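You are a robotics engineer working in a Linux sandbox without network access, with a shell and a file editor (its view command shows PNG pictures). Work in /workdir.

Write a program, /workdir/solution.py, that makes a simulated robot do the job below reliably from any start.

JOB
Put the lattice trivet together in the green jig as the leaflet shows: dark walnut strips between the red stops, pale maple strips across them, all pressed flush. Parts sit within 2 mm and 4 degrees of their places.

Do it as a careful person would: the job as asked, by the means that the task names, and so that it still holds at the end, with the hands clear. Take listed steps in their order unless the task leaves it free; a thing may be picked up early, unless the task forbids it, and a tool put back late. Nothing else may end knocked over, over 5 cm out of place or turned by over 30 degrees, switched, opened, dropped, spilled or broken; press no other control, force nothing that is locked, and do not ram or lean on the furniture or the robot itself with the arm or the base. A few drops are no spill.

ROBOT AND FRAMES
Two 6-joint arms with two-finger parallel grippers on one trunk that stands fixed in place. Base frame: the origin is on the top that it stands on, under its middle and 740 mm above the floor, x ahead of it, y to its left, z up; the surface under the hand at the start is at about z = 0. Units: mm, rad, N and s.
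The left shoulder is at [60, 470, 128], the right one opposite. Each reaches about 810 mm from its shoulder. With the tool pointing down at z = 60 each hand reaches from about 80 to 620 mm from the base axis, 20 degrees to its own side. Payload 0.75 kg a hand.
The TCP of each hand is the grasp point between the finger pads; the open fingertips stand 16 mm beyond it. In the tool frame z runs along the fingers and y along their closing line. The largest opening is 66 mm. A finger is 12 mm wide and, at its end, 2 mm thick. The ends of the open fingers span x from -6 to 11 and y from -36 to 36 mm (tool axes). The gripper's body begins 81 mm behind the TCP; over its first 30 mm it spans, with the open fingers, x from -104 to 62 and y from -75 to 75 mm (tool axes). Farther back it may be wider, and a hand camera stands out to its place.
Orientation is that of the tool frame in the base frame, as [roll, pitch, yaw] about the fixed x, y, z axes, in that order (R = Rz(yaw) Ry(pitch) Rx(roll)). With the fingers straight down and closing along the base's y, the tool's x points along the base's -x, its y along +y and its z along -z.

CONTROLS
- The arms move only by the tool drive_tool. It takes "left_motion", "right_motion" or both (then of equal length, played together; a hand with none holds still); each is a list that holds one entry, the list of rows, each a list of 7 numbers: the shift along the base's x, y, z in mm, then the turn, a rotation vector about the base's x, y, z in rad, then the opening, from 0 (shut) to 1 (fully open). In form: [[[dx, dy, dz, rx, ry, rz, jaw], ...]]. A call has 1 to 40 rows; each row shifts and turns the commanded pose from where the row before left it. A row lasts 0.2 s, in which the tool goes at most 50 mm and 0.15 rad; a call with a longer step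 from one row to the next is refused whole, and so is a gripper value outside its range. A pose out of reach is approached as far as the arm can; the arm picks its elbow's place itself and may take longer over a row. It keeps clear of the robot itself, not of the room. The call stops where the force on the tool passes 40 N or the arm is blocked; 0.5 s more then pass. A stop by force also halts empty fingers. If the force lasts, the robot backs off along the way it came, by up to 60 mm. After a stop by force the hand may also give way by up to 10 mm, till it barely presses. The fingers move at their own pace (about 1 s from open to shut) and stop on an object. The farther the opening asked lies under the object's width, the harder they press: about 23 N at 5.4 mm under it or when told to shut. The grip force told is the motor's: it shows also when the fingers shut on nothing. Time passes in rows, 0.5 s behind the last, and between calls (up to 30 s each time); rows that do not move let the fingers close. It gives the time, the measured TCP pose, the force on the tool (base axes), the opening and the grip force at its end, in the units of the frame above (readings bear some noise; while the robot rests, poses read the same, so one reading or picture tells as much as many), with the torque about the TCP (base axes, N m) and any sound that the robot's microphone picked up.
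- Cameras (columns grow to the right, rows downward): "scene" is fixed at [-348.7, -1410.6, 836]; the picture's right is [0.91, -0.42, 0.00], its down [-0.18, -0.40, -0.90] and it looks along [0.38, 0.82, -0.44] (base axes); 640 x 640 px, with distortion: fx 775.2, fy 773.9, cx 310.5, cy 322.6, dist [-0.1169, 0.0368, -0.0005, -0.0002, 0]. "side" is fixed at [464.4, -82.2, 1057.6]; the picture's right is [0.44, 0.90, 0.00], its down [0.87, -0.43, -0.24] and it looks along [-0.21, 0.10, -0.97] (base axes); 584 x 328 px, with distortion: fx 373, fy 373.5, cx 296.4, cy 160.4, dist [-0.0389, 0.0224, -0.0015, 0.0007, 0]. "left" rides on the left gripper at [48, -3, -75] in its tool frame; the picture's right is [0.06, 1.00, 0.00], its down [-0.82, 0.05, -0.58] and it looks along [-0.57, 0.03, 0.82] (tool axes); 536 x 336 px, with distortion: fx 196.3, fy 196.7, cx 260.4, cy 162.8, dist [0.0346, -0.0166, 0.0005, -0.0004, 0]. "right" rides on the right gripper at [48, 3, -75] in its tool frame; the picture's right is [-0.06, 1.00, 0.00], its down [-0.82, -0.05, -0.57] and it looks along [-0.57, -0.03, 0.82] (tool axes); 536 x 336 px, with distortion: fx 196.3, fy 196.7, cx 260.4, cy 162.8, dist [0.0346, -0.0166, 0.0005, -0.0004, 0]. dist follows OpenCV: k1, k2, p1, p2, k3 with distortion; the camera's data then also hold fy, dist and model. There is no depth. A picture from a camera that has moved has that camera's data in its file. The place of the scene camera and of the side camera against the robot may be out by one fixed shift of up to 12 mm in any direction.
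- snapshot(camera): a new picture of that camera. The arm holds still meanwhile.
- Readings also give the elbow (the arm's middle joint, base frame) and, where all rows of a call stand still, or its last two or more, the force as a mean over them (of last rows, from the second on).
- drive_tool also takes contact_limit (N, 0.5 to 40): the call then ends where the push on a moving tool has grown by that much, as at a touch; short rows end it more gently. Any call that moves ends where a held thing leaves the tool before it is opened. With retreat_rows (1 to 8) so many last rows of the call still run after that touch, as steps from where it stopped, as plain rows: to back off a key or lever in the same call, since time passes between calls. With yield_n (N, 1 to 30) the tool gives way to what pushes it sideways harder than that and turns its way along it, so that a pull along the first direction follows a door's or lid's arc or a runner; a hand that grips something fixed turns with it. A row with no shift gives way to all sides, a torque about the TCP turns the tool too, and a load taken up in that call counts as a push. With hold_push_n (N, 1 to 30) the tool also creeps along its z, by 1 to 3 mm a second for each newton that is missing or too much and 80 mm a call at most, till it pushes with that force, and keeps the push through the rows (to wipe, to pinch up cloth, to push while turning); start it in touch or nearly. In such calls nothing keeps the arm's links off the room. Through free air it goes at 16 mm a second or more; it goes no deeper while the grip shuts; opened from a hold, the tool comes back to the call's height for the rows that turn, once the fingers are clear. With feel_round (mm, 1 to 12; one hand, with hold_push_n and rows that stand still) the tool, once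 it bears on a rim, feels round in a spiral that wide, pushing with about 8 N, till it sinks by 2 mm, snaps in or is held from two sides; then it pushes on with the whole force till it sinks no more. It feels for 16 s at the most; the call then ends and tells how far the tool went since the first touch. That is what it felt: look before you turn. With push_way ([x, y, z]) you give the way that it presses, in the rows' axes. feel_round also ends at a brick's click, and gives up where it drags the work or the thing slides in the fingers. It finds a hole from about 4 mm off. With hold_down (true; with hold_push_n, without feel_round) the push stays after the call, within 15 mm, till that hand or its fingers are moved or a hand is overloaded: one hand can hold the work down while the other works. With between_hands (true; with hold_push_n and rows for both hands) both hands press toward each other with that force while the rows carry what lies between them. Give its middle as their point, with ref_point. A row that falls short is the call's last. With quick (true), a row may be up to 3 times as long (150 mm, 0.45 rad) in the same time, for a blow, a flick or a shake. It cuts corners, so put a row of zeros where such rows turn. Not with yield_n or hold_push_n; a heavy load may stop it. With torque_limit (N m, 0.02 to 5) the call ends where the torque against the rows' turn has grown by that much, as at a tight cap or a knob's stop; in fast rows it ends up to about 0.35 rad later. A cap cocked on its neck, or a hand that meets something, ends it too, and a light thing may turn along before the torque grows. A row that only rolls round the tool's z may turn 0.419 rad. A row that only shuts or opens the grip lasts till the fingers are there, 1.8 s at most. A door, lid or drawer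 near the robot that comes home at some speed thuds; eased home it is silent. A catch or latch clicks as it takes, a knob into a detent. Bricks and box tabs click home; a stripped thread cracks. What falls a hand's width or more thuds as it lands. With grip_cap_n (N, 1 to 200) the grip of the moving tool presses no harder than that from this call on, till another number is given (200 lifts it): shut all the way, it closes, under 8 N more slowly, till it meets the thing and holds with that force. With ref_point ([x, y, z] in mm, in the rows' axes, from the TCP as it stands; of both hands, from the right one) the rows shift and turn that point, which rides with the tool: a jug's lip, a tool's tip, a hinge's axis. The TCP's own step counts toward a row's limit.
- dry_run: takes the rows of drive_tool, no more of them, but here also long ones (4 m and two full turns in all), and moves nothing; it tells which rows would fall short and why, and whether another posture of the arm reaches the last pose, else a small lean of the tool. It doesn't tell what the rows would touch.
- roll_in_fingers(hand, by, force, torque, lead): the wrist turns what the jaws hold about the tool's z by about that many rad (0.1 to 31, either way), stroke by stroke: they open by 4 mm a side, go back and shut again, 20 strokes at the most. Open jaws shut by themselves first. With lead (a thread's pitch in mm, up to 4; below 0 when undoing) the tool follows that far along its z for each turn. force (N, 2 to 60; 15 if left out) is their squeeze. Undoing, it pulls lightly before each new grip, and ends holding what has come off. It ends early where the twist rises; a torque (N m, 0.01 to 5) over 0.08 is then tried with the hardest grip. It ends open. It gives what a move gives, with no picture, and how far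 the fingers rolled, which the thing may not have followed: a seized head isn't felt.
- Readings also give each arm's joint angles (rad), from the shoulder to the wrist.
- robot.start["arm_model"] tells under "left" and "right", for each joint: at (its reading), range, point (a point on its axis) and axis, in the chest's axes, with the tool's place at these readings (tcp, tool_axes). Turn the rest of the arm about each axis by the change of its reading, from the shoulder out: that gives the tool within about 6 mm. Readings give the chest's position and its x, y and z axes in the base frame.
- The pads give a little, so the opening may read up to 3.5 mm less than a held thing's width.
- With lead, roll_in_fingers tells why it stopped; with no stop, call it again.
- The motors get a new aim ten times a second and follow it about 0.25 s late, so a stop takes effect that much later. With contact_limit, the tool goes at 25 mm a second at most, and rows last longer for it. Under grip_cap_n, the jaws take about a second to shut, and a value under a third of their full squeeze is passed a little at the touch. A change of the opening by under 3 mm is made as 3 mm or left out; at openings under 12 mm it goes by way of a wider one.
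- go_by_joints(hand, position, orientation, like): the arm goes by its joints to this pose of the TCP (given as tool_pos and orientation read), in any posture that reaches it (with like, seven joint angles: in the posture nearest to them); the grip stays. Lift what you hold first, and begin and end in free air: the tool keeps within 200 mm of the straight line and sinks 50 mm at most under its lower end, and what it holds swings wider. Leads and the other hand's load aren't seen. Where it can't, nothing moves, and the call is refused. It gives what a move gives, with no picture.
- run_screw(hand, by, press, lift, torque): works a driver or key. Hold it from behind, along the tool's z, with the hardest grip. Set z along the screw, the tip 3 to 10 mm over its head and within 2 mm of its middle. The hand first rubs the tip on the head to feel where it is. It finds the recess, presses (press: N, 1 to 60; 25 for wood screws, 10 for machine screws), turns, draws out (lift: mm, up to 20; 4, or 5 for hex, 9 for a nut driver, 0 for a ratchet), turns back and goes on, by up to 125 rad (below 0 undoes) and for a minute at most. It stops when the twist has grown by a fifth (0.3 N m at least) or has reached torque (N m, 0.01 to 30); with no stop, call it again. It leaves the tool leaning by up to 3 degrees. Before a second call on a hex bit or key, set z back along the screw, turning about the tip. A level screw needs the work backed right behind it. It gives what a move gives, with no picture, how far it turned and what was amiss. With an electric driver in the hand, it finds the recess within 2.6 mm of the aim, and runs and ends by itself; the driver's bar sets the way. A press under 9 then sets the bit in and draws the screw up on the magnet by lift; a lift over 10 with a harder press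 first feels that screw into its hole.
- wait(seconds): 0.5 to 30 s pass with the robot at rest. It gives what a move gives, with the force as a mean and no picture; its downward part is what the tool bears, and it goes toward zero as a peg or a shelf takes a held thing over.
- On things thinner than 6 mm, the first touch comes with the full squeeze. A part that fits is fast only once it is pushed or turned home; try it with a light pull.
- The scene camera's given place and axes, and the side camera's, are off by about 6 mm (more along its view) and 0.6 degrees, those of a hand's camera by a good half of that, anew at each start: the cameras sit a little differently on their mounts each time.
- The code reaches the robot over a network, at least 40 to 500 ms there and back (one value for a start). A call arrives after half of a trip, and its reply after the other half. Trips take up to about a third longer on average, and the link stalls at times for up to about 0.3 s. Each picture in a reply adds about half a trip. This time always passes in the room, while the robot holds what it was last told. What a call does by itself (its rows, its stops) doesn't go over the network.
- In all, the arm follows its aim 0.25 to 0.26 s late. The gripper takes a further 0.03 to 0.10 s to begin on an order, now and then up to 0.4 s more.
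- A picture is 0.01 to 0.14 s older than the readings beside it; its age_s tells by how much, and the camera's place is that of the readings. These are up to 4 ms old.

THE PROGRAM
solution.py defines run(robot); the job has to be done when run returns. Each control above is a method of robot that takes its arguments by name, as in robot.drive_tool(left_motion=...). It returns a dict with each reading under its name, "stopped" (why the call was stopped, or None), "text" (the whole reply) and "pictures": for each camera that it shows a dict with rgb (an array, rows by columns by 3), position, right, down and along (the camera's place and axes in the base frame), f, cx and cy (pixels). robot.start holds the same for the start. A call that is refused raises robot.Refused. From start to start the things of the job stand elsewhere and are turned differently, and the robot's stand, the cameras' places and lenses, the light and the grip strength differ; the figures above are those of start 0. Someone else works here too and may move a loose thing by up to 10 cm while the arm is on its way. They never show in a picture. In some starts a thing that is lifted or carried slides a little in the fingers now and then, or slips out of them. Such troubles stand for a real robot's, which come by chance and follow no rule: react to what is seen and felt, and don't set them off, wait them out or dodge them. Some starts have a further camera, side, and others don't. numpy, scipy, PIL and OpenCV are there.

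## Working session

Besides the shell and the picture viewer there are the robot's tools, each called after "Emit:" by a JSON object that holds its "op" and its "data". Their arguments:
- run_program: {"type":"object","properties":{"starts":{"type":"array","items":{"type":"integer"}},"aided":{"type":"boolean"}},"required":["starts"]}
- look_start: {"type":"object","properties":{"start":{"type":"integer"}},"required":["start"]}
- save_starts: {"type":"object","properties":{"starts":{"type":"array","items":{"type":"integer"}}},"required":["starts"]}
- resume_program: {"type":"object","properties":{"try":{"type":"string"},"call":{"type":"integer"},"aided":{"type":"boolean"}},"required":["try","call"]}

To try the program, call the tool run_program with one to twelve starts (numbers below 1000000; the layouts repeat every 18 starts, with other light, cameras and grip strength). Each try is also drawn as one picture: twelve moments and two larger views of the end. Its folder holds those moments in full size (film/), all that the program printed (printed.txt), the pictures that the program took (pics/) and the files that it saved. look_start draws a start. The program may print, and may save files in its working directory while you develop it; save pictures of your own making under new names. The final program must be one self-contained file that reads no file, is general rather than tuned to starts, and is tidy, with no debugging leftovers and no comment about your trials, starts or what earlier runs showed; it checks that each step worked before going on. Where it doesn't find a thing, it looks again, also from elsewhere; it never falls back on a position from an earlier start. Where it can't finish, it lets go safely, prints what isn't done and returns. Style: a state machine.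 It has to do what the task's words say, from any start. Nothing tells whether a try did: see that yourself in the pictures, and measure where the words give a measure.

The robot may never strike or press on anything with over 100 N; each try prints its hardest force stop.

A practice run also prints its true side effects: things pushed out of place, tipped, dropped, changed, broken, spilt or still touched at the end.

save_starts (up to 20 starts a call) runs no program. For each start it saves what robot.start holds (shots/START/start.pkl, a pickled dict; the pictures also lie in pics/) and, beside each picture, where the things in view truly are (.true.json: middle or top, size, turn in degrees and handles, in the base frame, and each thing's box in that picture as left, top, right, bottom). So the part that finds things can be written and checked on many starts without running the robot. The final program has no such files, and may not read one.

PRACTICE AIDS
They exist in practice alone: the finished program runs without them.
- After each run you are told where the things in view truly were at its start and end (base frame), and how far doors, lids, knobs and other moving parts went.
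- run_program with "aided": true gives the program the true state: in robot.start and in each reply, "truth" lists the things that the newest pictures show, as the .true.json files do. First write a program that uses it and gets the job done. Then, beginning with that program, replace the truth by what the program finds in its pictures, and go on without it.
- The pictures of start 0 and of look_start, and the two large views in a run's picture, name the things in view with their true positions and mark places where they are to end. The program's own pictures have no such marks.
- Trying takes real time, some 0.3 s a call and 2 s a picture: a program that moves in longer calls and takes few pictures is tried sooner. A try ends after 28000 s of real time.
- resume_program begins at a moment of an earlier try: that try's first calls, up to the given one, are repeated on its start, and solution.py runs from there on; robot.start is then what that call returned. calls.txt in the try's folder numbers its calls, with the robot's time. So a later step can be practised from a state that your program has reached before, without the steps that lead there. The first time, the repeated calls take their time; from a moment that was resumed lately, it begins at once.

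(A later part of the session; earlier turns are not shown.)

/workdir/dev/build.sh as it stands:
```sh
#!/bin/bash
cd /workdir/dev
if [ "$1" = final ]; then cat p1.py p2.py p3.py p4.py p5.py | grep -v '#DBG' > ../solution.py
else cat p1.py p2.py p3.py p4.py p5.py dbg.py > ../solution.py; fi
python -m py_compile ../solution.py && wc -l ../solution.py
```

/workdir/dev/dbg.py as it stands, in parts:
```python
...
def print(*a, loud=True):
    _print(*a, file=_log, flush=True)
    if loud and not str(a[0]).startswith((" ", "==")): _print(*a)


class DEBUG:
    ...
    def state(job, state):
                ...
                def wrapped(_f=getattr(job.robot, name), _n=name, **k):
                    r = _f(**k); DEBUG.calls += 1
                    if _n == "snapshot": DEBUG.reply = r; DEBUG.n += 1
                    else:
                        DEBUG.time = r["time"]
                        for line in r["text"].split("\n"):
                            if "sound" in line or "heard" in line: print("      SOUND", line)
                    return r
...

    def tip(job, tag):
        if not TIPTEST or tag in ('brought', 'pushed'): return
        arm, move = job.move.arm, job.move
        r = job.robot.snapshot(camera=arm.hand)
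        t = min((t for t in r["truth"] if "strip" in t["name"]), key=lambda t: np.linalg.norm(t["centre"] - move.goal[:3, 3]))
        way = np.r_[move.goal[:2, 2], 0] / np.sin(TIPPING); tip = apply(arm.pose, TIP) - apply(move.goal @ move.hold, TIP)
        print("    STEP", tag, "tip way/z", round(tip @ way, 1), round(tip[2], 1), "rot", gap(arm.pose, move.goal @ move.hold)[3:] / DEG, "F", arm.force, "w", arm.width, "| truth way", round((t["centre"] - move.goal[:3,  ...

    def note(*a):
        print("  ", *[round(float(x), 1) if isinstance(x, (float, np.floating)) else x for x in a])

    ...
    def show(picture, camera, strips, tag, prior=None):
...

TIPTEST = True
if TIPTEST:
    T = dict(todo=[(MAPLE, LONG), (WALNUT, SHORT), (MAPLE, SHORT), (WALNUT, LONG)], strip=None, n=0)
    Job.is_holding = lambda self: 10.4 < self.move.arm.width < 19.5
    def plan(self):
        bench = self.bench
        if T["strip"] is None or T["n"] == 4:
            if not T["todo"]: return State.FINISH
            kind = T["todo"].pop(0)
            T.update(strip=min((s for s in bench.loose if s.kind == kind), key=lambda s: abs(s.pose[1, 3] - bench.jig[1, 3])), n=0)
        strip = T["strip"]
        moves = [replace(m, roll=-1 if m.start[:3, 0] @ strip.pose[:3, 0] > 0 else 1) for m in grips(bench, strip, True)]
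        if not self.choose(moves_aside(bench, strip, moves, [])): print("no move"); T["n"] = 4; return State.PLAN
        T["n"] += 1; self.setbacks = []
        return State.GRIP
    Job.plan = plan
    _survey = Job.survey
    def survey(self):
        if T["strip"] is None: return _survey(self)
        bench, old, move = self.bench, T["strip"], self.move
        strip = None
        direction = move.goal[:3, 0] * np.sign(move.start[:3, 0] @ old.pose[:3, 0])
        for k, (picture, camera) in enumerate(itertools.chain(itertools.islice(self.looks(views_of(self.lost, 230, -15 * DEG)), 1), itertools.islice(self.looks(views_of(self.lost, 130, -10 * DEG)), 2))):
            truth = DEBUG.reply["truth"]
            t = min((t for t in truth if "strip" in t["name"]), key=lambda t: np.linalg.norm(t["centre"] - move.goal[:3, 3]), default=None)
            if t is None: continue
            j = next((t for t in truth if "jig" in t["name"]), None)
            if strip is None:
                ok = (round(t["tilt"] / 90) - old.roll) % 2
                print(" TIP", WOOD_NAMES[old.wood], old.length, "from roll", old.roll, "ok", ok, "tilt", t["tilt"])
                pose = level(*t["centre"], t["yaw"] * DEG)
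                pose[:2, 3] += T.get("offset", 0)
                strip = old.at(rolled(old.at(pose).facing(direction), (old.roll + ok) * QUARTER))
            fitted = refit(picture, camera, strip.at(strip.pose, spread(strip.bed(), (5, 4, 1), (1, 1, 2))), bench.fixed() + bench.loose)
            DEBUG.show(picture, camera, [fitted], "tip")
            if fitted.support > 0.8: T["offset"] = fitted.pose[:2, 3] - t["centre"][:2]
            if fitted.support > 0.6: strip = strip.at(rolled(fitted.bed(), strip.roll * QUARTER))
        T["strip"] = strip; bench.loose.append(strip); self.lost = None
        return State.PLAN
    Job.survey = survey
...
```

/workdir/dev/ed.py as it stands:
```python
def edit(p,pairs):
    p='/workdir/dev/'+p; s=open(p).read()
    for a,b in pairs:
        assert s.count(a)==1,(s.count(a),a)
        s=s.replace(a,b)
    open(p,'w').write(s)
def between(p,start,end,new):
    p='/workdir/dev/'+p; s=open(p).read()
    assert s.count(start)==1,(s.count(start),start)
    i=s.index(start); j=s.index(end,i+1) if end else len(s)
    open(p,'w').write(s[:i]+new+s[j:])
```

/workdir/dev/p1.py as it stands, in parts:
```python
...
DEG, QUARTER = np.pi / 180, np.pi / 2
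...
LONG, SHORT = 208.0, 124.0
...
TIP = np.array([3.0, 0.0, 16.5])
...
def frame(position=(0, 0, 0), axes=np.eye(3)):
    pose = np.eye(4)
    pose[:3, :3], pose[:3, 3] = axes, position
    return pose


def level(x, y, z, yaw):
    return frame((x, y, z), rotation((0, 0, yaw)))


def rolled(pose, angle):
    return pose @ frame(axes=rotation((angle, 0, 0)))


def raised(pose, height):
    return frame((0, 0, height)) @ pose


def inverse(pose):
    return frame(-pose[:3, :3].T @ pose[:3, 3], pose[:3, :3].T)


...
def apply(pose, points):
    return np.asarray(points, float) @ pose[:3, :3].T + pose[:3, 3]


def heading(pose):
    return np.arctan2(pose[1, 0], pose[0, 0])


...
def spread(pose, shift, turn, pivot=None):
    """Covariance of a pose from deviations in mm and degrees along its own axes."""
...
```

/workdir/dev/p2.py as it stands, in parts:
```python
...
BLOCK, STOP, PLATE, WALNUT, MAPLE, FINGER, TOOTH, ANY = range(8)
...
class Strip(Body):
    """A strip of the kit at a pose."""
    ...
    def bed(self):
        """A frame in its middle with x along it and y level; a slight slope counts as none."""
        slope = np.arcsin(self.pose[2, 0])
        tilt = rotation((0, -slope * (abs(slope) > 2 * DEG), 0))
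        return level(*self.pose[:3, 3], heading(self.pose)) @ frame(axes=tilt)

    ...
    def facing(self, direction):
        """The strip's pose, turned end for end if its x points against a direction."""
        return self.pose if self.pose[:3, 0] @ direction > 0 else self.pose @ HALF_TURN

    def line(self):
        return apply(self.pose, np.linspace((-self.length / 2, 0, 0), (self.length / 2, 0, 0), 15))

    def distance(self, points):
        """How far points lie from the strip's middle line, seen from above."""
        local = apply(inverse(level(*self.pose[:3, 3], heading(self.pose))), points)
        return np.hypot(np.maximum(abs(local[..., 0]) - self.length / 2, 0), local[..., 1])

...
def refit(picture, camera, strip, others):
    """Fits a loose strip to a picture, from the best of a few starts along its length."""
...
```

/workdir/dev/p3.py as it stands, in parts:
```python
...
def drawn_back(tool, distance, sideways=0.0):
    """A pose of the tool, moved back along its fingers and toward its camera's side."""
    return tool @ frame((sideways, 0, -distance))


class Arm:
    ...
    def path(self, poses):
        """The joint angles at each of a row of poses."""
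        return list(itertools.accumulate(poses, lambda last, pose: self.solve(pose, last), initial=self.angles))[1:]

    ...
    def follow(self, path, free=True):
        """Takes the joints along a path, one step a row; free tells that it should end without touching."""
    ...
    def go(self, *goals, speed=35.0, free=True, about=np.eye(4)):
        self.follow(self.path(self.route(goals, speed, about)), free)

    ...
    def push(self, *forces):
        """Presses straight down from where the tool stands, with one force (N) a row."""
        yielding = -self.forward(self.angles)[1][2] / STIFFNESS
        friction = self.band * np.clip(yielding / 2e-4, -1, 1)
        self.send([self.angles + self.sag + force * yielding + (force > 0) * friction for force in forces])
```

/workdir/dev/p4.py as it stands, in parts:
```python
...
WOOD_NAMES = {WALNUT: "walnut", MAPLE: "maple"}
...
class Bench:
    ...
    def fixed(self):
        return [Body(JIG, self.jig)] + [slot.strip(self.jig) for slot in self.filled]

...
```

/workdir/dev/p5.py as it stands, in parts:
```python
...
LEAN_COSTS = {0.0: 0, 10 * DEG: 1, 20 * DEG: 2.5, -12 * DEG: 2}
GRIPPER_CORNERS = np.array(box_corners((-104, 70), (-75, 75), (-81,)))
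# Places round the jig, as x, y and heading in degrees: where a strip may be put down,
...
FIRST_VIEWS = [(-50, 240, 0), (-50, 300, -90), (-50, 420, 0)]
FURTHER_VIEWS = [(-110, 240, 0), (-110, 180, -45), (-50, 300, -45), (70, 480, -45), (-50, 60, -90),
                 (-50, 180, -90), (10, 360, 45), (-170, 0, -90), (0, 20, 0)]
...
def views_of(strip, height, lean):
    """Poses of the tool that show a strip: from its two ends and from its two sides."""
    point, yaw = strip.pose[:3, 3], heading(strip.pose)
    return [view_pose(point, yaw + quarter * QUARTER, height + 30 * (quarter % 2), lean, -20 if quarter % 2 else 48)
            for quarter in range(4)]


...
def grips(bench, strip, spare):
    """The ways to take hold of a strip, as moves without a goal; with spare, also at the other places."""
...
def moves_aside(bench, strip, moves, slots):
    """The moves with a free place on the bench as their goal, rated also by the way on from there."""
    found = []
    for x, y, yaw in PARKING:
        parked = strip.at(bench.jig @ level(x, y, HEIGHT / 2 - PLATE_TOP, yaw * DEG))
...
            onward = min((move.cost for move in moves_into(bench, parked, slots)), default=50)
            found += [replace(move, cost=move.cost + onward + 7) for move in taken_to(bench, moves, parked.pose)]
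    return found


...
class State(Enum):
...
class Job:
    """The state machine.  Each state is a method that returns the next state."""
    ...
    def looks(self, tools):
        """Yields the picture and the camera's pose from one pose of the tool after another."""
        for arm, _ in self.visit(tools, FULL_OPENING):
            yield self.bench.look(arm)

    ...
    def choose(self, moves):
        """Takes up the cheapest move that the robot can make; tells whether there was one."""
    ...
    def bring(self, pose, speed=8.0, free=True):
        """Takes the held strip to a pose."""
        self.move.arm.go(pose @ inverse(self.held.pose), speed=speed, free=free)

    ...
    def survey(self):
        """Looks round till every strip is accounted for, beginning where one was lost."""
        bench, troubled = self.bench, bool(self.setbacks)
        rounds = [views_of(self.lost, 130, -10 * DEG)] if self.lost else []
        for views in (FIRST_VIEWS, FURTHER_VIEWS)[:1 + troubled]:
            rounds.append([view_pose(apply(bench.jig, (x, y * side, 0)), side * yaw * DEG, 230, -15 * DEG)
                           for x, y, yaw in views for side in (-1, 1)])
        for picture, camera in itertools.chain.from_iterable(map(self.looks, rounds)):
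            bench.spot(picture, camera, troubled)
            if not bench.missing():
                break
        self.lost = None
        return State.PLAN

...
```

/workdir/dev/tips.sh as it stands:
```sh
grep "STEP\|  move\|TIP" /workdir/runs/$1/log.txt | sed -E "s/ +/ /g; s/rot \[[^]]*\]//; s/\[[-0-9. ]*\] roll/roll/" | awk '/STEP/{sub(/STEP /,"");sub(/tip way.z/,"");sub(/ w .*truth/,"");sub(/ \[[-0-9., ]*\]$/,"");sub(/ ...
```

Emit:
{"op": "run_program", "data": {"starts": [41,20], "aided": true}}

```text
start 41: the program ran to its end; ended at 573 s after 406 calls; force stops 0; side effects: none; picture: runs/019_start41/film.png
truly, at the start (base frame, mm): long walnut strip middle [384.0, 206.0, 9.0], turned 177.0 degrees; long walnut strip middle [360.0, 293.0, 9.0], turned 1.0 degrees; long walnut strip middle [428.0, 348.0, 9.0], turned 0.0 degrees; short walnut strip middle [334.0, 257.0, 9.0], turned -4.0 degrees; short walnut strip middle [433.0, 434.0, 9.0], turned 10.0 degrees; long maple strip middle [367.0, -134.0, 9.0], turned 0.0 degrees; long maple strip middle [381.0, -220.0, 9.0], turned -4.0 degrees; long maple strip middle [348.0, -301.0, 9.0], turned -4.0 degrees; short maple strip middle [457.0, -181.0, 9.0], turned 0.0 degrees; short maple strip middle [363.0, -406.0, 9.0], turned -24.0 degrees; leaflet middle [627.0, 73.0, 133.0], turned -91.0 degrees; buffing cloth middle [390.0, 565.0, 21.0], its own corners [[401.0, 562.0, 1.0], [413.0, 639.0, 1.0], [317.0, 579.0, 1.0], [355.0, 445.0, 10.0]], 19% lying open
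truly, at the end (base frame, mm): long walnut strip middle [248.0, 190.0, 7.0], turned 178.0 degrees; long walnut strip middle [360.0, 293.0, 9.0], turned 1.0 degrees; long walnut strip middle [428.0, 348.0, 9.0], turned 0.0 degrees; short walnut strip middle [334.0, 257.0, 9.0], turned -4.0 degrees; short walnut strip middle [433.0, 434.0, 9.0], turned 10.0 degrees; long maple strip middle [179.0, -29.0, 7.0], turned 90.0 degrees; long maple strip middle [381.0, -220.0, 9.0], turned -4.0 degrees; long maple strip middle [351.0, -314.0, 9.0], turned -1.0 degrees; short maple strip middle [253.0, -165.0, 7.0], turned 0.0 degrees; short maple strip middle [363.0, -406.0, 9.0], turned -24.0 degrees; buffing cloth middle [390.0, 565.0, 21.0], its own corners [[401.0, 562.0, 1.0], [413.0, 639.0, 1.0], [317.0, 579.0, 1.0], [355.0, 445.0, 10.0]], 19% lying open; tread board middle [246.0, -686.0, 9.0], turned -1.0 degrees; leg board middle [301.0, -855.0, 60.0], turned -92.0 degrees
A fallen strip has been tipped over.
A fallen strip has been tipped over.
A fallen strip has been tipped over.
A fallen strip has been tipped over.
no move
A fallen strip has been tipped over.
A fallen strip has been tipped over.
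A fallen strip has been tipped over.
A fallen strip has been tipped over.
A fallen strip has been tipped over.
A fallen strip has been tipped over.
A fallen strip has been tipped over.
A fallen strip has been tipped over.
All ten strips lie flush in their places.

start 20: the program crashed; ended at 501 s after 276 calls; force stops 0; side effects: trivet walnut0 is still touched; picture: runs/019_start20/film.png
truly, at the start (base frame, mm): long walnut strip middle [188.0, 138.0, 9.0], turned 10.0 degrees; long walnut strip middle [276.0, 240.0, 9.0], turned -5.0 degrees; long walnut strip middle [226.0, 282.0, 9.0], turned -1.0 degrees; short walnut strip middle [212.0, 198.0, 9.0], turned 1.0 degrees; short walnut strip middle [304.0, 324.0, 9.0], turned 11.0 degrees; long maple strip middle [143.0, -183.0, 9.0], turned -10.0 degrees; long maple strip middle [267.0, -279.0, 9.0], turned 0.0 degrees; long maple strip middle [208.0, -340.0, 9.0], turned 0.0 degrees; short maple strip middle [175.0, -237.0, 9.0], turned -6.0 degrees; short maple strip middle [340.0, -470.0, 9.0], turned -120.0 degrees; leaflet middle [517.0, 42.0, 133.0], turned -86.0 degrees; buffing cloth middle [290.0, 515.0, 21.0], its own corners [[301.0, 512.0, 1.0], [313.0, 589.0, 1.0], [217.0, 529.0, 1.0], [255.0, 395.0, 10.0]], 19% lying open
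truly, at the end (base frame, mm): long walnut strip middle [189.0, 125.0, 9.0], turned 11.0 degrees; long walnut strip middle [276.0, 240.0, 9.0], turned -5.0 degrees; long walnut strip middle [226.0, 282.0, 9.0], turned -1.0 degrees; short walnut strip middle [150.0, 196.0, 9.0], turned -180.0 degrees; short walnut strip middle [304.0, 324.0, 9.0], turned 11.0 degrees; long maple strip middle [144.0, -180.0, 9.0], turned -9.0 degrees; long maple strip middle [71.0, -77.0, 17.0], turned 98.0 degrees; long maple strip middle [208.0, -340.0, 9.0], turned 0.0 degrees; short maple strip middle [175.0, -237.0, 9.0], turned -6.0 degrees; short maple strip middle [340.0, -470.0, 9.0], turned -120.0 degrees; buffing cloth middle [290.0, 515.0, 21.0], its own corners [[301.0, 512.0, 1.0], [313.0, 589.0, 1.0], [217.0, 529.0, 1.0], [255.0, 395.0, 10.0]], 19% lying open; tread board middle [146.0, -736.0, 9.0], turned -1.0 degrees; leaflet middle [517.0, 42.0, 133.0], turned -86.0 degrees
A fallen strip has been tipped over.
A fallen strip has been tipped over.
A fallen strip has been tipped over.
A fallen strip has been tipped over.
A fallen strip has been tipped over.
A fallen strip has been tipped over.
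A fallen strip has been tipped over.
Traceback (most recent call last):
  File "solution.py", line 1620, in run
    Job(robot).run()
    ~~~~~~~~~~~~~~^^
  File "solution.py", line 1210, in run
    state = getattr(self, state.name.lower())()
  File "solution.py", line 1495, in set_aside
    DEBUG.tip(self, "over")  #DBG
    ~~~~~~~~~^^^^^^^^^^^^^^
  File "solution.py", line 1657, in tip
    t = min((t for t in r["truth"] if "strip" in t["name"]), key=lambda t: np.linalg.norm(t["centre"] - move.goal[:3, 3]))
ValueError: min() iterable argument is empty
```

```bash
cd /workdir; for s in 41 20; do bash dev/tips.sh 019_start$s; done
```

```text
  right  [178.7 -30.4 11.3] 90.0 roll -1 | braced  -0.1 -2.1  F [-6.1 -5.7 7.9] way -7.7 48 | opened  0.4 -2.1  F [-6.1 -5.3 7.6] way -5.7 59 | over  9.5 -1.9  F [-5.9 -5.8 3.5] way -3.7 90 TIP maple 208.0 from roll 0 ok 1 tilt 90
  right  [178.7 -30.4 11.3] 90.0 roll -1 | braced  1.9 -1.6  F [-5.1 -4.7 7.8] way -4.7 138 | opened  3.4 -3.1  F [-4.2 -4.2 6.2] way -1.7 150 | over  14.5 -1.7  F [-3.2 -3.3 4.1] way 6.3 154 TIP maple 208.0 from roll 1 ok 0 tilt 90
  right  [178.7 -30.4 11.3] 90.0 roll -1 | braced  0.8 -1.7  F [-4.3 -4.2 7.6] way -5.7 137 | opened  2.3 -2.9  F [-4.9 -2.8 4.5] way -3.7 150 | over  13.9 -2.2  F [-2.6 -3.4 2.8] way 5.3 157 TIP maple 208.0 from roll 1 ok 1 tilt 180
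  right  [178.7 -30.4 11.3] 90.0 roll -1 | braced  0.2 -1.8  F [-6.3 -5.3 8.5] way -6.7 132 | opened  2.2 -3.2  F [-2.9 -0.8 7.7] way -3.7 117 | over  11.1 -2.8  F [-6.4 -5.4 2.6] way 0.3 90 TIP maple 208.0 from roll 2 ok 1 tilt 90
  right  [ 258.7 -175.4 11.3] -0.0 roll -1 | braced  -0.1 -3.3  F [-1. 3.6 7.7] way 2.6 48 | opened  -2.2 -0.8  F [-1.6 -0.7 1.9] way 2.6 49 | over  8.8 -0.9  F [ 2.6 4.2 -1.6] way 7.6 68 TIP maple 124.0 from roll 0 ok 1 tilt 90
  right  [ 258.7 -175.4 11.3] -0.0 roll -1 | braced  -1.2 2.2  F [-5.9 -1. 21.4] way -1.4 139 | opened  -1.8 3.7  F [ 0.2 -0.2 1.6] way -13.4 90 | over  11.6 1.2  F [ 2.6 3. -1.4] way -13.4 90 TIP maple 124.0 from roll 1 ok 0 tilt 90
  right  [ 258.7 -175.4 11.3] -0.0 roll -1 | braced  -0.8 -1.5  F [-0.3 3.8 6.4] way -2.4 139 | opened  -1.7 -0.1  F [-1.3 0. 0.2] way -11.4 90 | over  11.6 -1.0  F [ 3.2 3.8 -4.4] way -11.4 90 TIP maple 124.0 from roll 1 ok 0 tilt 90
  right  [ 258.7 -175.4 11.3] -0.0 roll -1 | braced  1.2 -2.0  F [0.8 3.4 8.1] way -0.4 139 | opened  0.7 -1.8  F [ 0.3 -0.1 -0.1] way -10.4 90 | over  14.1 -2.7  F [ 3.8 3.7 -4.7] way -10.4 90 TIP maple 124.0 from roll 1 ok 0 tilt 90
  left  [258.7 194.6 11.3] -0.0 roll -1 | braced  2.0 2.5  F [-1.1 9.6 7.6] way -2.4 48 | opened  2.0 2.9  F [-1.2 3.5 -0.4] way -0.4 58 | over  13.0 1.3  F [-1.7 6.6 0.6] way 1.6 90 TIP walnut 208.0 from roll 0 ok 1 tilt 90
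  left  [258.7 194.6 11.3] -0.0 roll -1 | braced  2.6 -1.2  F [-2.3 11.1 10. ] way 6.6 138 | opened  2.7 -1.0  F [ 1. -2. -1.] way -0.4 90 | over  10.2 -1.9  F [-0.9 9.3 4. ] way -0.4 90 TIP walnut 208.0 from roll 1 ok 0 tilt 90
  left  [258.7 194.6 11.3] -0.0 roll -1 | braced  -0.2 -1.4  F [-2.2 8.8 9.4] way 2.6 138 | opened  0.9 -2.3  F [-2. 10.7 7.7] way 3.6 138 | over  10.1 -2.0  F [-2.1 9.1 3.5] way 6.6 138 TIP walnut 208.0 from roll 1 ok 1 tilt 180
  left  [258.7 194.6 11.3] -0.0 roll -1 | braced  -1.3 -4.0  F [-1.3 11.3 11.7] way -0.4 131 | opened  -0.6 -5.0  F [-1.3 11.3 9.4] way 1.6 120 | over  8.3 -4.5  F [-1.6 9.6 4.6] way 4.6 90 TIP walnut 208.0 from roll 2 ok 1 tilt 90
  right  [ 72.5 -82.3 11.3] 90.2 roll -1 | braced  -0.0 11.4  F [-5.4 -7. 14. ] way -3.4 49 | opened  6.6 5.8  F [-1.7 -1.9 3.7] way 2.6 49 | over  14.5 8.0  F [-2.3 -2.1 -0.8] way 9.6 77 TIP maple 208.0 from roll 0 ok 1 tilt 90
  right  [ 72.5 -82.3 11.3] 90.2 roll -1 | braced  1.3 11.5  F [-4.8 -1.9 9.8] way -4.4 138 | opened  7.5 6.3  F [-1.9 -1.9 2.2] way 2.6 138 | over  15.4 8.6  F [-2.9 -3.3 -0.9] way 8.6 151 TIP maple 208.0 from roll 1 ok 1 tilt 175
  right  [ 72.5 -82.3 11.3] 90.2 roll -1 | braced  0.4 12.0  F [-4. -2.3 10.3] way -5.4 131 | opened  4.8 7.8  F [-2.1 -1.6 3.1] way 0.6 103 | over  12.7 9.8  F [-2.7 -2.9 -1. ] way 2.6 90 TIP maple 208.0 from roll 2 ok 1 tilt 90
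  right  [ 72.5 -82.3 11.3] 90.2 roll -1 | braced  -1.7 11.1  F [-4.9 -6.3 13.2] way -4.4 41 | opened  0.1 8.7  F [-4.4 -3.5 7.9] way -2.4 41 | over  12.2 7.8  F [-2.5 -1.9 -0.7] way 6.6 41 TIP maple 208.0 from roll -1 ok 0 tilt 90
  left  [151.5 183. 11.3] 0.2 roll -1 | braced  -0.3 -2.3  F [-1.6 11.6 10.1] way -1.0 48 | opened  2.2 -1.7  F [ 0. 7.7 12.4] way 1.0 55 | over  11.4 -1.1  F [0.1 8.5 5.3] way 6.0 75 TIP walnut 124.0 from roll 0 ok 1 tilt 90
  left  [151.5 183. 11.3] 0.2 roll 1 | braced  -1.5 2.9  F [-0.2 -4.5 6.7] way -2.0 137 | opened  -1.6 3.3  F [-0.9 -1.3 -1.1] way -8.0 90 | over  9.5 3.2  F [ 2.8 -5. -3.9] way -8.0 90 TIP walnut 124.0 from roll 1 ok 0 tilt 90
  left  [151.5 183. 11.3] 0.2 roll 1 | braced  1.0 -0.2  F [-2.9 -4.6 5.4] way 5.0 138 | opened  0.7 0.6  F [1.7 0.2 0.1] way 0.0 90 | over  12.3 0.4  F [ 3.5 -3.6 -3.1] way 0.0 90 TIP walnut 124.0 from roll 1 ok 0 tilt 90
  left  [151.5 183. 11.3] 0.2 roll 1 | braced  0.8 0.4  F [-0.3 -3.4 6.4] way 4.0 138 | opened  0.8 0.5  F [-2. 0.2 1.2] way 3.0 132
```

```bash
cd /workdir; ls runs/019_start20/film | head -20; python - <<'E'
import cv2,glob,numpy as np
f=sorted(glob.glob('/workdir/runs/019_start20/v0[23]*tip.jpg'))[:4]; print(f)
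ims=[cv2.resize(cv2.imread(x),None,fx=.6,fy=.6) for x in f]
cv2.imwrite('/workdir/tmp/a.png',np.vstack([np.hstack(ims[:2]),np.hstack(ims[2:4])]))
E
```

```text
00_0s.png
01_21s.png
02_45s.png
03_69s.png
04_99s.png
05_127s.png
06_163s.png
07_210s.png
08_263s.png
09_326s.png
10_406s.png
11_501s.png
['/workdir/runs/019_start20/v020tip.jpg', '/workdir/runs/019_start20/v021tip.jpg', '/workdir/runs/019_start20/v022tip.jpg', '/workdir/runs/019_start20/v028tip.jpg']
```

View /workdir/tmp/a.png

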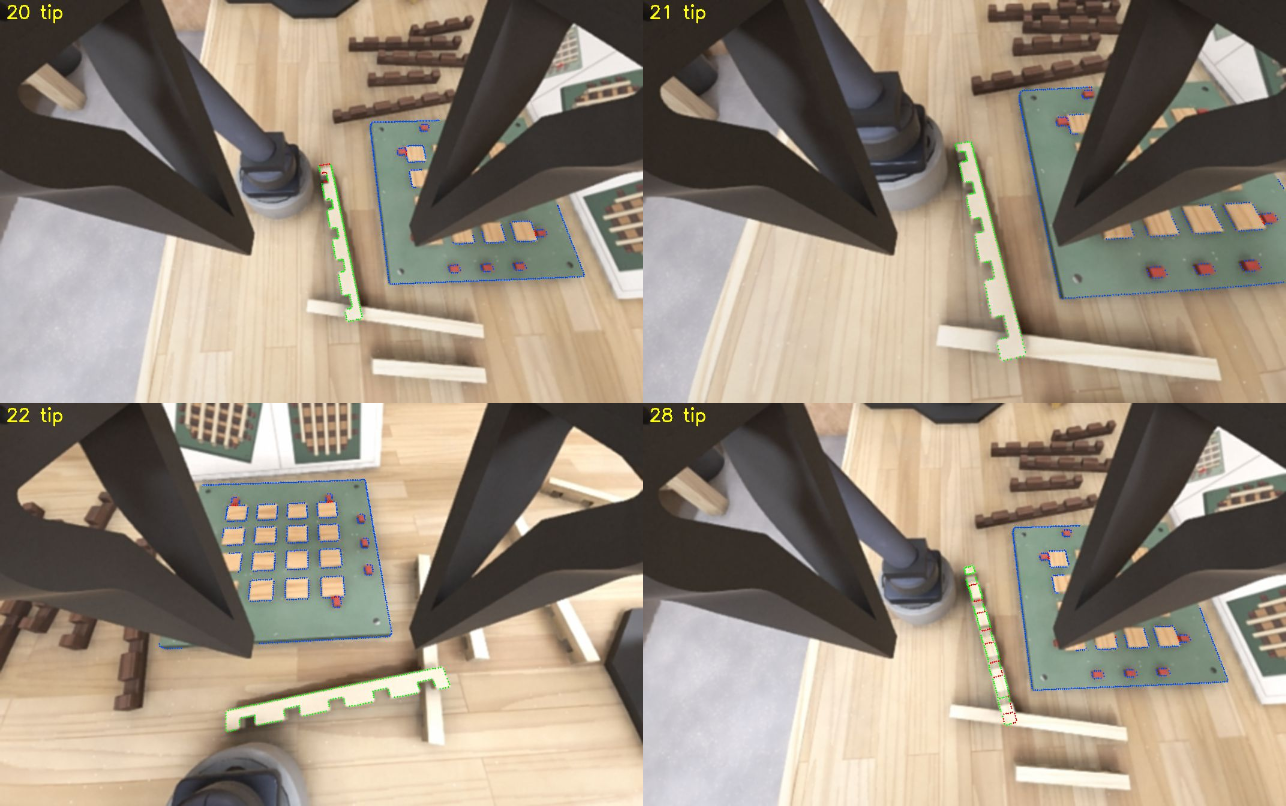

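```bash
cd /workdir; python - <<'E'
exec(open('/workdir/dev/ed.py').read())
edit('p5.py',[("(FIRST_VIEWS, FURTHER_VIEWS)[:1 + troubled]","(FIRST_VIEWS, FURTHER_VIEWS)"),
("""        if all(other is strip or other.distance(parked.line()).min() > 35 for other in bench.loose):
""","""        clear = all(other is strip or other.distance(parked.line()).min() > 35 for other in bench.loose)
        if clear and parked.distance(np.zeros(3)) > TRUNK_ROOM:
"""),("GRIPPER_CORNERS = ","TRUNK_ROOM = 100.0\nGRIPPER_CORNERS = ")])
between('dbg.py','    def tip(job, tag):','    def note(*a):','    def tip(job, tag): pass\n\n')
between('dbg.py','TIPTEST = True',None,'''TIPTEST = True
if TIPTEST:
    T = dict(todo=[(MAPLE, SHORT), (WALNUT, LONG), (MAPLE, LONG)], strip=None, n=0, variant=0)
    VARIANTS = [(47, 1, 0), (53, 1, 0), (53, -1, 1)]
    Job.is_holding = lambda self: 10.4 < self.move.arm.width < 19.5
    def plan(self):
        global TIPPING
        bench = self.bench
        if T["strip"] is None or T["n"] == 6:
            if not T["todo"]: return State.FINISH
            kind = T["todo"].pop(0)
            T.update(strip=min((s for s in bench.loose if s.kind == kind), key=lambda s: abs(s.pose[1, 3] - bench.jig[1, 3])), n=0)
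        strip = T["strip"]
        T["variant"] += strip.roll % 2
        T["v"] = VARIANTS[T["variant"] % len(VARIANTS)] if strip.roll % 2 else (47, 1, 0)
        TIPPING = T["v"][0] * DEG
        moves = grips(bench, strip, True)
        moves = [replace(m, roll=m.roll or 1, hold=raised(m.hold, 1 - T["v"][1]) if m.roll else m.hold) for m in moves]
        T["n"] += 1; self.setbacks = []
        if not self.choose(moves_aside(bench, strip, moves, [])): print(" TIP no move", T["v"]); return State.PLAN
        return State.GRIP
    Job.plan = plan
    def step(self, tag):
        arm, move = self.move.arm, self.move
        way = np.r_[move.goal[:2, 2], 0] / np.sin(TIPPING); tip = apply(arm.pose, TIP) - apply(move.goal @ move.hold, TIP)
        print(f"    STEP {tag} {tip @ way:.1f} {tip[2]:.1f} F {arm.force @ way:.0f} {arm.force[2]:.0f}")
        if tag == "open": print("    TEXT", DEBUG.text.replace("\\n", " / ")[:200])
    def set_aside(self):
        arm, goal, strip = self.move.arm, self.move.goal, self.held
        arm.go(raised(goal, 14) @ inverse(strip.pose), speed=20, about=strip.pose)
        self.bring(raised(goal, -1), speed=5, free=False)
        arm.push(2, 4)
        way = np.r_[goal[:2, 2], 0] / np.sin(TIPPING); start = arm.pose
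        at = lambda *stages: arm.path([frame(way * s + (0, 0, z)) @ start for s, z in stages])
        arm.follow(at((3, -4), (6, -4), (6, -4)), free=False); step(self, "brace")
        self.held, self.lost = None, strip.at(goal)
        arm.opening = 21
        arm.follow(at((10, -4), (14, -4), (16, -3)) if not T["v"][2] else at((16, -4), (22, -3)), free=False); step(self, "open")
        arm.opening = 27
        arm.follow(at((22, 0), (26, 3)) if not T["v"][2] else at((27, 0), (31, 3)), free=False); step(self, "wide")
        arm.go(drawn_back(arm.pose, 35), level(*goal[:2, 3], 70, heading(goal)) @ self.move.hold, speed=15)
        T["tipped"] = True
        return State.SURVEY
    Job.set_aside = set_aside
    _survey = Job.survey
    def survey(self):
        if T["strip"] is None: return _survey(self)
        bench, old, move = self.bench, T["strip"], self.move
        tipped = T.pop("tipped", False)
        self.lost = self.lost or old
        for picture, camera in self.looks(views_of(self.lost, 130, -10 * DEG)):
            truth = [t for t in DEBUG.reply["truth"] if WOOD_NAMES[old.wood] in t["name"] and t["size"][0] == old.length]
            t = min(truth, key=lambda t: np.linalg.norm(t["centre"] - self.lost.pose[:3, 3]), default=None)
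            if t is None: continue
            ok = (round(t["tilt"] / 90) - old.roll) % 2
            if tipped: print(" TIP", WOOD_NAMES[old.wood], old.length, "roll", old.roll, T["v"], "ok", ok, "tilt", t["tilt"])
            pose = level(*t["centre"], t["yaw"] * DEG)
            pose[:2, 3] += T.get("offset", 0)
            pose = old.at(pose).facing(move.goal[:3, 0] if tipped else move.start[:3, 0])
            before = old.at(old.facing(move.start[:3, 0])).roll
            strip = old.at(rolled(pose, (before - ok * np.sign(move.roll)) * QUARTER))
            fitted = refit(picture, camera, strip.at(strip.pose, spread(strip.bed(), (5, 5, 1), (1, 1, 2))), bench.fixed() + bench.loose)
            DEBUG.show(picture, camera, [fitted], "tip")
            if fitted.support > 0.8: T["offset"] = fitted.pose[:2, 3] - t["centre"][:2]
            if fitted.support > 0.6: strip = strip.at(rolled(fitted.bed(), strip.roll * QUARTER))
            break
        T["strip"] = strip; bench.loose.append(strip); self.lost = None
        return State.PLAN
    Job.survey = survey
    Strip.is_borne_out = lambda self: self.support > (0.6 if T["strip"] else 0.8) and self.shown > 40
''')
edit('dbg.py',[("""                        DEBUG.time = r["time"]
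""","""                        DEBUG.time, DEBUG.text = r["time"], r["text"]
""")])
E
cat > dev/tips.sh <<'E'
grep "STEP\|  move\|TIP" /workdir/runs/$1/log.txt | sed -E "s/ +/ /g; s/\[[-0-9. ]*\] roll/roll/" | awk '/STEP/{sub(/STEP /,"");printf " |%s",$0;next} /move/&&!/TIP/{sub(/[0-9.]* None \[[^]]*\] [-0-9.]*/,"");sub(/move/,"");sub(/ 11.3\].*/,"]");printf "%s",$0;next} {print}'
E
dev/build.sh
```

```text
1779 ../solution.py
```

Emit:
{"op": "run_program", "data": {"starts": [41,22,37], "aided": true}}

```text
start 41: the program ran to its end; ended at 639 s after 422 calls; force stops 0; side effects: none; picture: runs/020_start41/film.png
truly, at the start (base frame, mm): long walnut strip middle [384.0, 206.0, 9.0], turned 177.0 degrees; long walnut strip middle [360.0, 293.0, 9.0], turned 1.0 degrees; long walnut strip middle [428.0, 348.0, 9.0], turned 0.0 degrees; short walnut strip middle [334.0, 257.0, 9.0], turned -4.0 degrees; short walnut strip middle [433.0, 434.0, 9.0], turned 10.0 degrees; long maple strip middle [367.0, -134.0, 9.0], turned 0.0 degrees; long maple strip middle [381.0, -220.0, 9.0], turned -4.0 degrees; long maple strip middle [348.0, -301.0, 9.0], turned -4.0 degrees; short maple strip middle [457.0, -181.0, 9.0], turned 0.0 degrees; short maple strip middle [363.0, -406.0, 9.0], turned -24.0 degrees; leaflet middle [627.0, 73.0, 133.0], turned -91.0 degrees; buffing cloth middle [390.0, 565.0, 21.0], its own corners [[401.0, 562.0, 1.0], [413.0, 639.0, 1.0], [317.0, 579.0, 1.0], [355.0, 445.0, 10.0]], 19% lying open
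truly, at the end (base frame, mm): long walnut strip middle [204.0, 87.0, 9.0], turned 90.0 degrees; long walnut strip middle [360.0, 293.0, 9.0], turned 1.0 degrees; long walnut strip middle [428.0, 348.0, 9.0], turned 0.0 degrees; short walnut strip middle [334.0, 257.0, 9.0], turned -4.0 degrees; short walnut strip middle [433.0, 434.0, 9.0], turned 10.0 degrees; long maple strip middle [253.0, -126.0, 7.0], turned 1.0 degrees; long maple strip middle [381.0, -220.0, 9.0], turned -4.0 degrees; long maple strip middle [353.0, -358.0, 9.0], turned 0.0 degrees; short maple strip middle [256.0, -276.0, 9.0], turned 2.0 degrees; short maple strip middle [363.0, -406.0, 9.0], turned -24.0 degrees; buffing cloth middle [390.0, 565.0, 21.0], its own corners [[401.0, 562.0, 1.0], [413.0, 639.0, 1.0], [317.0, 579.0, 1.0], [355.0, 445.0, 10.0]], 19% lying open; tread board middle [246.0, -686.0, 9.0], turned -1.0 degrees; leg board middle [301.0, -855.0, 60.0], turned -92.0 degrees
SET_ASIDE: the arm fell short of its aim
All ten strips lie flush in their places.

start 22: the program ran to its end; ended at 685 s after 403 calls; force stops 0; side effects: none; picture: runs/020_start22/film.png
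truly, at the start (base frame, mm): long walnut strip middle [321.0, -7.0, 9.0], turned 6.0 degrees; long walnut strip middle [352.0, 98.0, 9.0], turned -2.0 degrees; long walnut strip middle [359.0, 131.0, 9.0], turned 0.0 degrees; short walnut strip middle [392.0, 34.0, 9.0], turned 0.0 degrees; short walnut strip middle [245.0, 170.0, 9.0], turned -3.0 degrees; long maple strip middle [308.0, -328.0, 9.0], turned -11.0 degrees; long maple strip middle [394.0, -433.0, 9.0], turned 1.0 degrees; long maple strip middle [391.0, -493.0, 9.0], turned 13.0 degrees; short maple strip middle [392.0, -384.0, 9.0], turned -5.0 degrees; short maple strip middle [363.0, -616.0, 9.0], turned -5.0 degrees; leaflet middle [619.0, -159.0, 133.0], turned -94.0 degrees; buffing cloth middle [390.0, 365.0, 21.0], its own corners [[401.0, 362.0, 1.0], [413.0, 439.0, 1.0], [316.0, 379.0, 1.0], [355.0, 245.0, 10.0]], 19% lying open
truly, at the end (base frame, mm): long walnut strip middle [208.0, -109.0, 7.0], turned 90.0 degrees; long walnut strip middle [352.0, 98.0, 9.0], turned -2.0 degrees; long walnut strip middle [359.0, 131.0, 9.0], turned 0.0 degrees; short walnut strip middle [392.0, 34.0, 9.0], turned 0.0 degrees; short walnut strip middle [245.0, 170.0, 9.0], turned -3.0 degrees; long maple strip middle [165.0, -174.0, 7.0], turned 91.0 degrees; long maple strip middle [395.0, -467.0, 9.0], turned 4.0 degrees; long maple strip middle [391.0, -495.0, 9.0], turned 11.0 degrees; short maple strip middle [310.0, -370.0, 7.0], turned 1.0 degrees; short maple strip middle [363.0, -616.0, 9.0], turned -5.0 degrees; buffing cloth middle [390.0, 365.0, 21.0], its own corners [[401.0, 362.0, 1.0], [413.0, 439.0, 1.0], [316.0, 379.0, 1.0], [355.0, 245.0, 10.0]], 19% lying open; cork rubbing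 block middle [516.0, 710.0, 25.0], turned -70.0 degrees; wax pot middle [341.0, 825.0, 27.0], turned -90.0 degrees; tung oil bottle middle [461.0, 830.0, 47.0], turned -90.0 degrees; leaflet middle [619.0, -159.0, 133.0], turned -94.0 degrees
The strip no longer lies as it did.
All ten strips lie flush in their places.

start 37: the program ran to its end; ended at 426 s after 326 calls; force stops 0; side effects: none; picture: runs/020_start37/film.png
truly, at the start (base frame, mm): long walnut strip middle [412.0, 144.0, 9.0], turned 1.0 degrees; long walnut strip middle [402.0, 230.0, 9.0], turned 2.0 degrees; long walnut strip middle [338.0, 289.0, 9.0], turned -2.0 degrees; short walnut strip middle [324.0, 179.0, 9.0], turned -2.0 degrees; short walnut strip middle [428.0, 343.0, 9.0], turned 11.0 degrees; long maple strip middle [231.0, -164.0, 9.0], turned -10.0 degrees; long maple strip middle [371.0, -288.0, 9.0], turned 0.0 degrees; long maple strip middle [359.0, -321.0, 9.0], turned 0.0 degrees; short maple strip middle [427.0, -186.0, 9.0], turned -11.0 degrees; short maple strip middle [268.0, -394.0, 9.0], turned 4.0 degrees; leaflet middle [631.0, -3.0, 133.0], turned -89.0 degrees; buffing cloth middle [390.0, 515.0, 21.0], its own corners [[401.0, 512.0, 1.0], [413.0, 589.0, 1.0], [317.0, 529.0, 1.0], [355.0, 395.0, 10.0]], 19% lying open
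truly, at the end (base frame, mm): long walnut strip middle [412.0, 144.0, 9.0], turned 1.0 degrees; long walnut strip middle [203.0, 39.0, 9.0], turned -89.0 degrees; long walnut strip middle [338.0, 289.0, 9.0], turned -2.0 degrees; short walnut strip middle [324.0, 179.0, 9.0], turned -2.0 degrees; short walnut strip middle [428.0, 343.0, 9.0], turned 11.0 degrees; long maple strip middle [235.0, -151.0, 9.0], turned -4.0 degrees; long maple strip middle [371.0, -288.0, 9.0], turned 0.0 degrees; long maple strip middle [359.0, -324.0, 9.0], turned 4.0 degrees; short maple strip middle [253.0, -215.0, 7.0], turned -1.0 degrees; short maple strip middle [268.0, -394.0, 9.0], turned 4.0 degrees; buffing cloth middle [390.0, 515.0, 21.0], its own corners [[401.0, 512.0, 1.0], [413.0, 589.0, 1.0], [317.0, 529.0, 1.0], [355.0, 395.0, 10.0]], 19% lying open; tread board middle [246.0, -736.0, 9.0], turned -1.0 degrees
The strip no longer lies as it did.
All ten strips lie flush in their places.
```

```bash
cd /workdir; for s in 41 22 37; do bash dev/tips.sh 020_start$s | grep -v "roll [02-]*[02] (47"; done; grep -h TEXT runs/020_start41/log.txt | head -3;  grep -h " TIP" runs/020_*/log.txt | grep "roll [02-]*[02] (47" | awk '{print $(NF-2)}' | sort | uniq -c
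```

```text
  right  [ 258.8 -255.3] | brace 1.3 5.0 F -3 2 | open 11.2 6.3 F -3 -1 | wide 23.5 9.9 F -1 -4 TIP maple 124.0 roll -1 (53, 1, 0) ok 1 tilt 0
  right  [ 258.8 -255.3] | brace 4.5 -2.4 F -6 10 | open 21.7 -1.6 F -4 3 | wide 33.5 1.8 F -2 -4 TIP maple 124.0 roll -1 (53, -1, 1) ok 0 tilt 90
  right  [178.8 -30.3] | brace 1.5 -3.0 F -7 5 | open 5.9 -3.3 F -9 4 | wide 26.3 -0.3 F -5 1 TIP maple 124.0 roll -1 (47, 1, 0) ok 0 tilt 90
  right  [ 258.8 -255.3] | brace 8.5 -6.3 F -3 5 | open 20.9 -6.7 F -2 -4 | wide 31.0 -1.7 F -1 -3 TIP maple 124.0 roll -1 (53, 1, 0) ok 1 tilt 0
  left  [218.8 29.7] | brace 2.0 -1.9 F -3 6 | open 23.6 -2.3 F -0 -4 | wide 32.0 3.2 F -0 -4 TIP walnut 208.0 roll -1 (53, -1, 1) ok 1 tilt 0
  left  [218.8 29.7] | brace 4.3 -2.2 F -2 5 | open 18.4 -1.3 F -1 -3 | wide 28.7 5.2 F 0 -5 TIP walnut 208.0 roll -1 (53, 1, 0) ok 1 tilt 0
  right  [ 258.8 -175.3] | brace 5.4 -2.6 F -4 -1 | open 21.8 -3.3 F -3 -4 | wide 31.2 3.0 F -3 -5 TIP maple 208.0 roll -1 (53, -1, 1) ok 1 tilt 0
  right  [ 258.8 -135.3] | brace 3.4 -2.5 F -4 -1 | open 13.8 -2.5 F -4 -4 | wide 24.8 4.0 F -4 -3 TIP maple 208.0 roll -1 (47, 1, 0) ok 0 tilt 90
  right  [ 258.8 -175.3] | brace 8.0 -1.9 F -4 -2 | open 18.7 -2.3 F -4 -4 | wide 30.0 3.3 F -3 -5 TIP maple 208.0 roll -1 (53, 1, 0) ok 1 tilt 0
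  right  [ 309.8 -376.1] | brace -2.4 5.0 F -9 27 | open 11.7 4.5 F -5 3 | wide 24.5 6.9 F -2 -4 TIP maple 124.0 roll -1 (53, 1, 0) ok 0 tilt 90
  right  [ 309.8 -376.1]  right  [ 170.2 -230.7] | brace 0.9 -2.8 F -10 14 | open 12.8 -2.9 F -4 9 | wide 24.5 -1.6 F -4 1 TIP maple 124.0 roll -1 (47, 1, 0) ok 1 tilt 0
  right  [ 309.8 -376.1] | brace 1.7 1.6 F -10 19 | open 20.6 0.7 F -1 1 | wide 30.9 4.9 F -2 -5 TIP maple 124.0 roll -1 (53, 1, 0) ok 0 tilt 90
  right  [250.8 -5.9] | brace 3.8 -1.6 F -6 -1 | open 20.6 -3.1 F -6 -2 | wide 31.4 1.0 F -5 -5 TIP walnut 208.0 roll -1 (53, -1, 1) ok 1 tilt 0
  right  [ 170.3 -170.7] | brace 1.5 0.1 F -10 16 | open 12.4 -1.2 F -7 6 | wide 25.6 1.6 F -4 2 TIP walnut 208.0 roll -1 (47, 1, 0) ok 0 tilt 90
  right  [250.8 -5.9] | brace 2.9 -1.9 F -7 0 | open 13.3 -2.2 F -7 -2 | wide 26.2 0.2 F -6 -4 TIP walnut 208.0 roll -1 (53, 1, 0) ok 1 tilt 0
  right  [ 170.2 -230.7] | brace 1.0 6.2 F -14 20 | open 16.0 6.2 F -12 16 | wide 30.5 6.3 F -4 1 TIP maple 208.0 roll -1 (53, -1, 1) ok 0 tilt 90
  right  [ 170.3 -170.7] | brace -0.2 0.5 F -13 18 | open 9.3 -0.7 F -11 10 | wide 25.2 1.4 F -4 1 TIP maple 208.0 roll -1 (47, 1, 0) ok 0 tilt 90
  right  [ 170.2 -230.7] | brace -0.8 2.4 F -14 26 | open 6.0 2.6 F -15 20 | wide 24.7 3.1 F -3 -1 TIP maple 208.0 roll -1 (53, 1, 0) ok 0 tilt 90
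  right  [ 170.2 -230.7] | brace 0.2 6.3 F -13 22 | open 15.9 6.0 F -13 14 | wide 30.2 6.3 F -5 1 TIP maple 208.0 roll -1 (53, -1, 1) ok 0 tilt 90
  right  [ 170.3 -170.7] | brace -0.5 -0.1 F -10 12 | open 9.0 -0.6 F -10 9 | wide 25.0 1.8 F -4 2 TIP maple 208.0 roll -1 (47, 1, 0) ok 0 tilt 90
  right  [ 252.7 -228.] | brace 5.1 -0.2 F -3 1 | open 16.1 -1.4 F -3 -4 | wide 26.6 4.1 F -2 -3 TIP maple 124.0 roll -1 (53, 1, 0) ok 1 tilt 0
  right  [ 252.7 -228.] | brace 3.7 -1.6 F -3 -1 | open 20.4 -2.6 F -2 -3 | wide 31.2 2.6 F -2 -5 TIP maple 124.0 roll -1 (53, -1, 1) ok 1 tilt 0
  left  [213. 37.] | brace 1.2 -2.6 F -3 6 | open 16.1 -3.0 F -0 -3 | wide 26.7 1.8 F -0 -5 TIP walnut 208.0 roll -1 (47, 1, 0) ok 1 tilt 0
  left  [213. 37.] | brace 3.0 -1.9 F -2 6 | open 15.7 -2.6 F -0 -3 | wide 27.7 0.9 F -0 -4 TIP walnut 208.0 roll -1 (53, 1, 0) ok 1 tilt 0
  left  [213. 37.] | brace 0.1 -2.7 F -3 6 | open 20.7 -3.6 F -0 -3 | wide 31.2 2.3 F 0 -3 TIP walnut 208.0 roll -1 (53, -1, 1) ok 1 tilt 0
 TIP no move (47, 1, 0)
 TIP no move (47, 1, 0)
 TIP no move (47, 1, 0)
 TIP no move (47, 1, 0)
 TIP no move (47, 1, 0)
 TIP no move (47, 1, 0)
    TEXT time: 90.7 / left_tool_pos: [273.2, 448.0, 186.6] / left_orientation: [-3.116, -0.031, 3.124] / left_ft_force: [1.2, 0.7, -0.1] / left_ft_torque: [-0.06, 0.02, -0.1] / left_width: 66.0 / left_finger_f
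    TEXT time: 124.0 / left_tool_pos: [272.9, 447.9, 186.8] / left_orientation: [-3.115, -0.03, 3.124] / left_ft_force: [0.6, 0.2, -0.9] / left_ft_torque: [-0.02, 0.02, -0.01] / left_width: 66.0 / left_finger_
    TEXT time: 157.8 / left_tool_pos: [272.9, 447.8, 187.0] / left_orientation: [-3.115, -0.03, 3.124] / left_ft_force: [0.4, 0.7, -0.6] / left_ft_torque: [0.02, -0.03, -0.08] / left_width: 66.0 / left_finger_
     20 1
```

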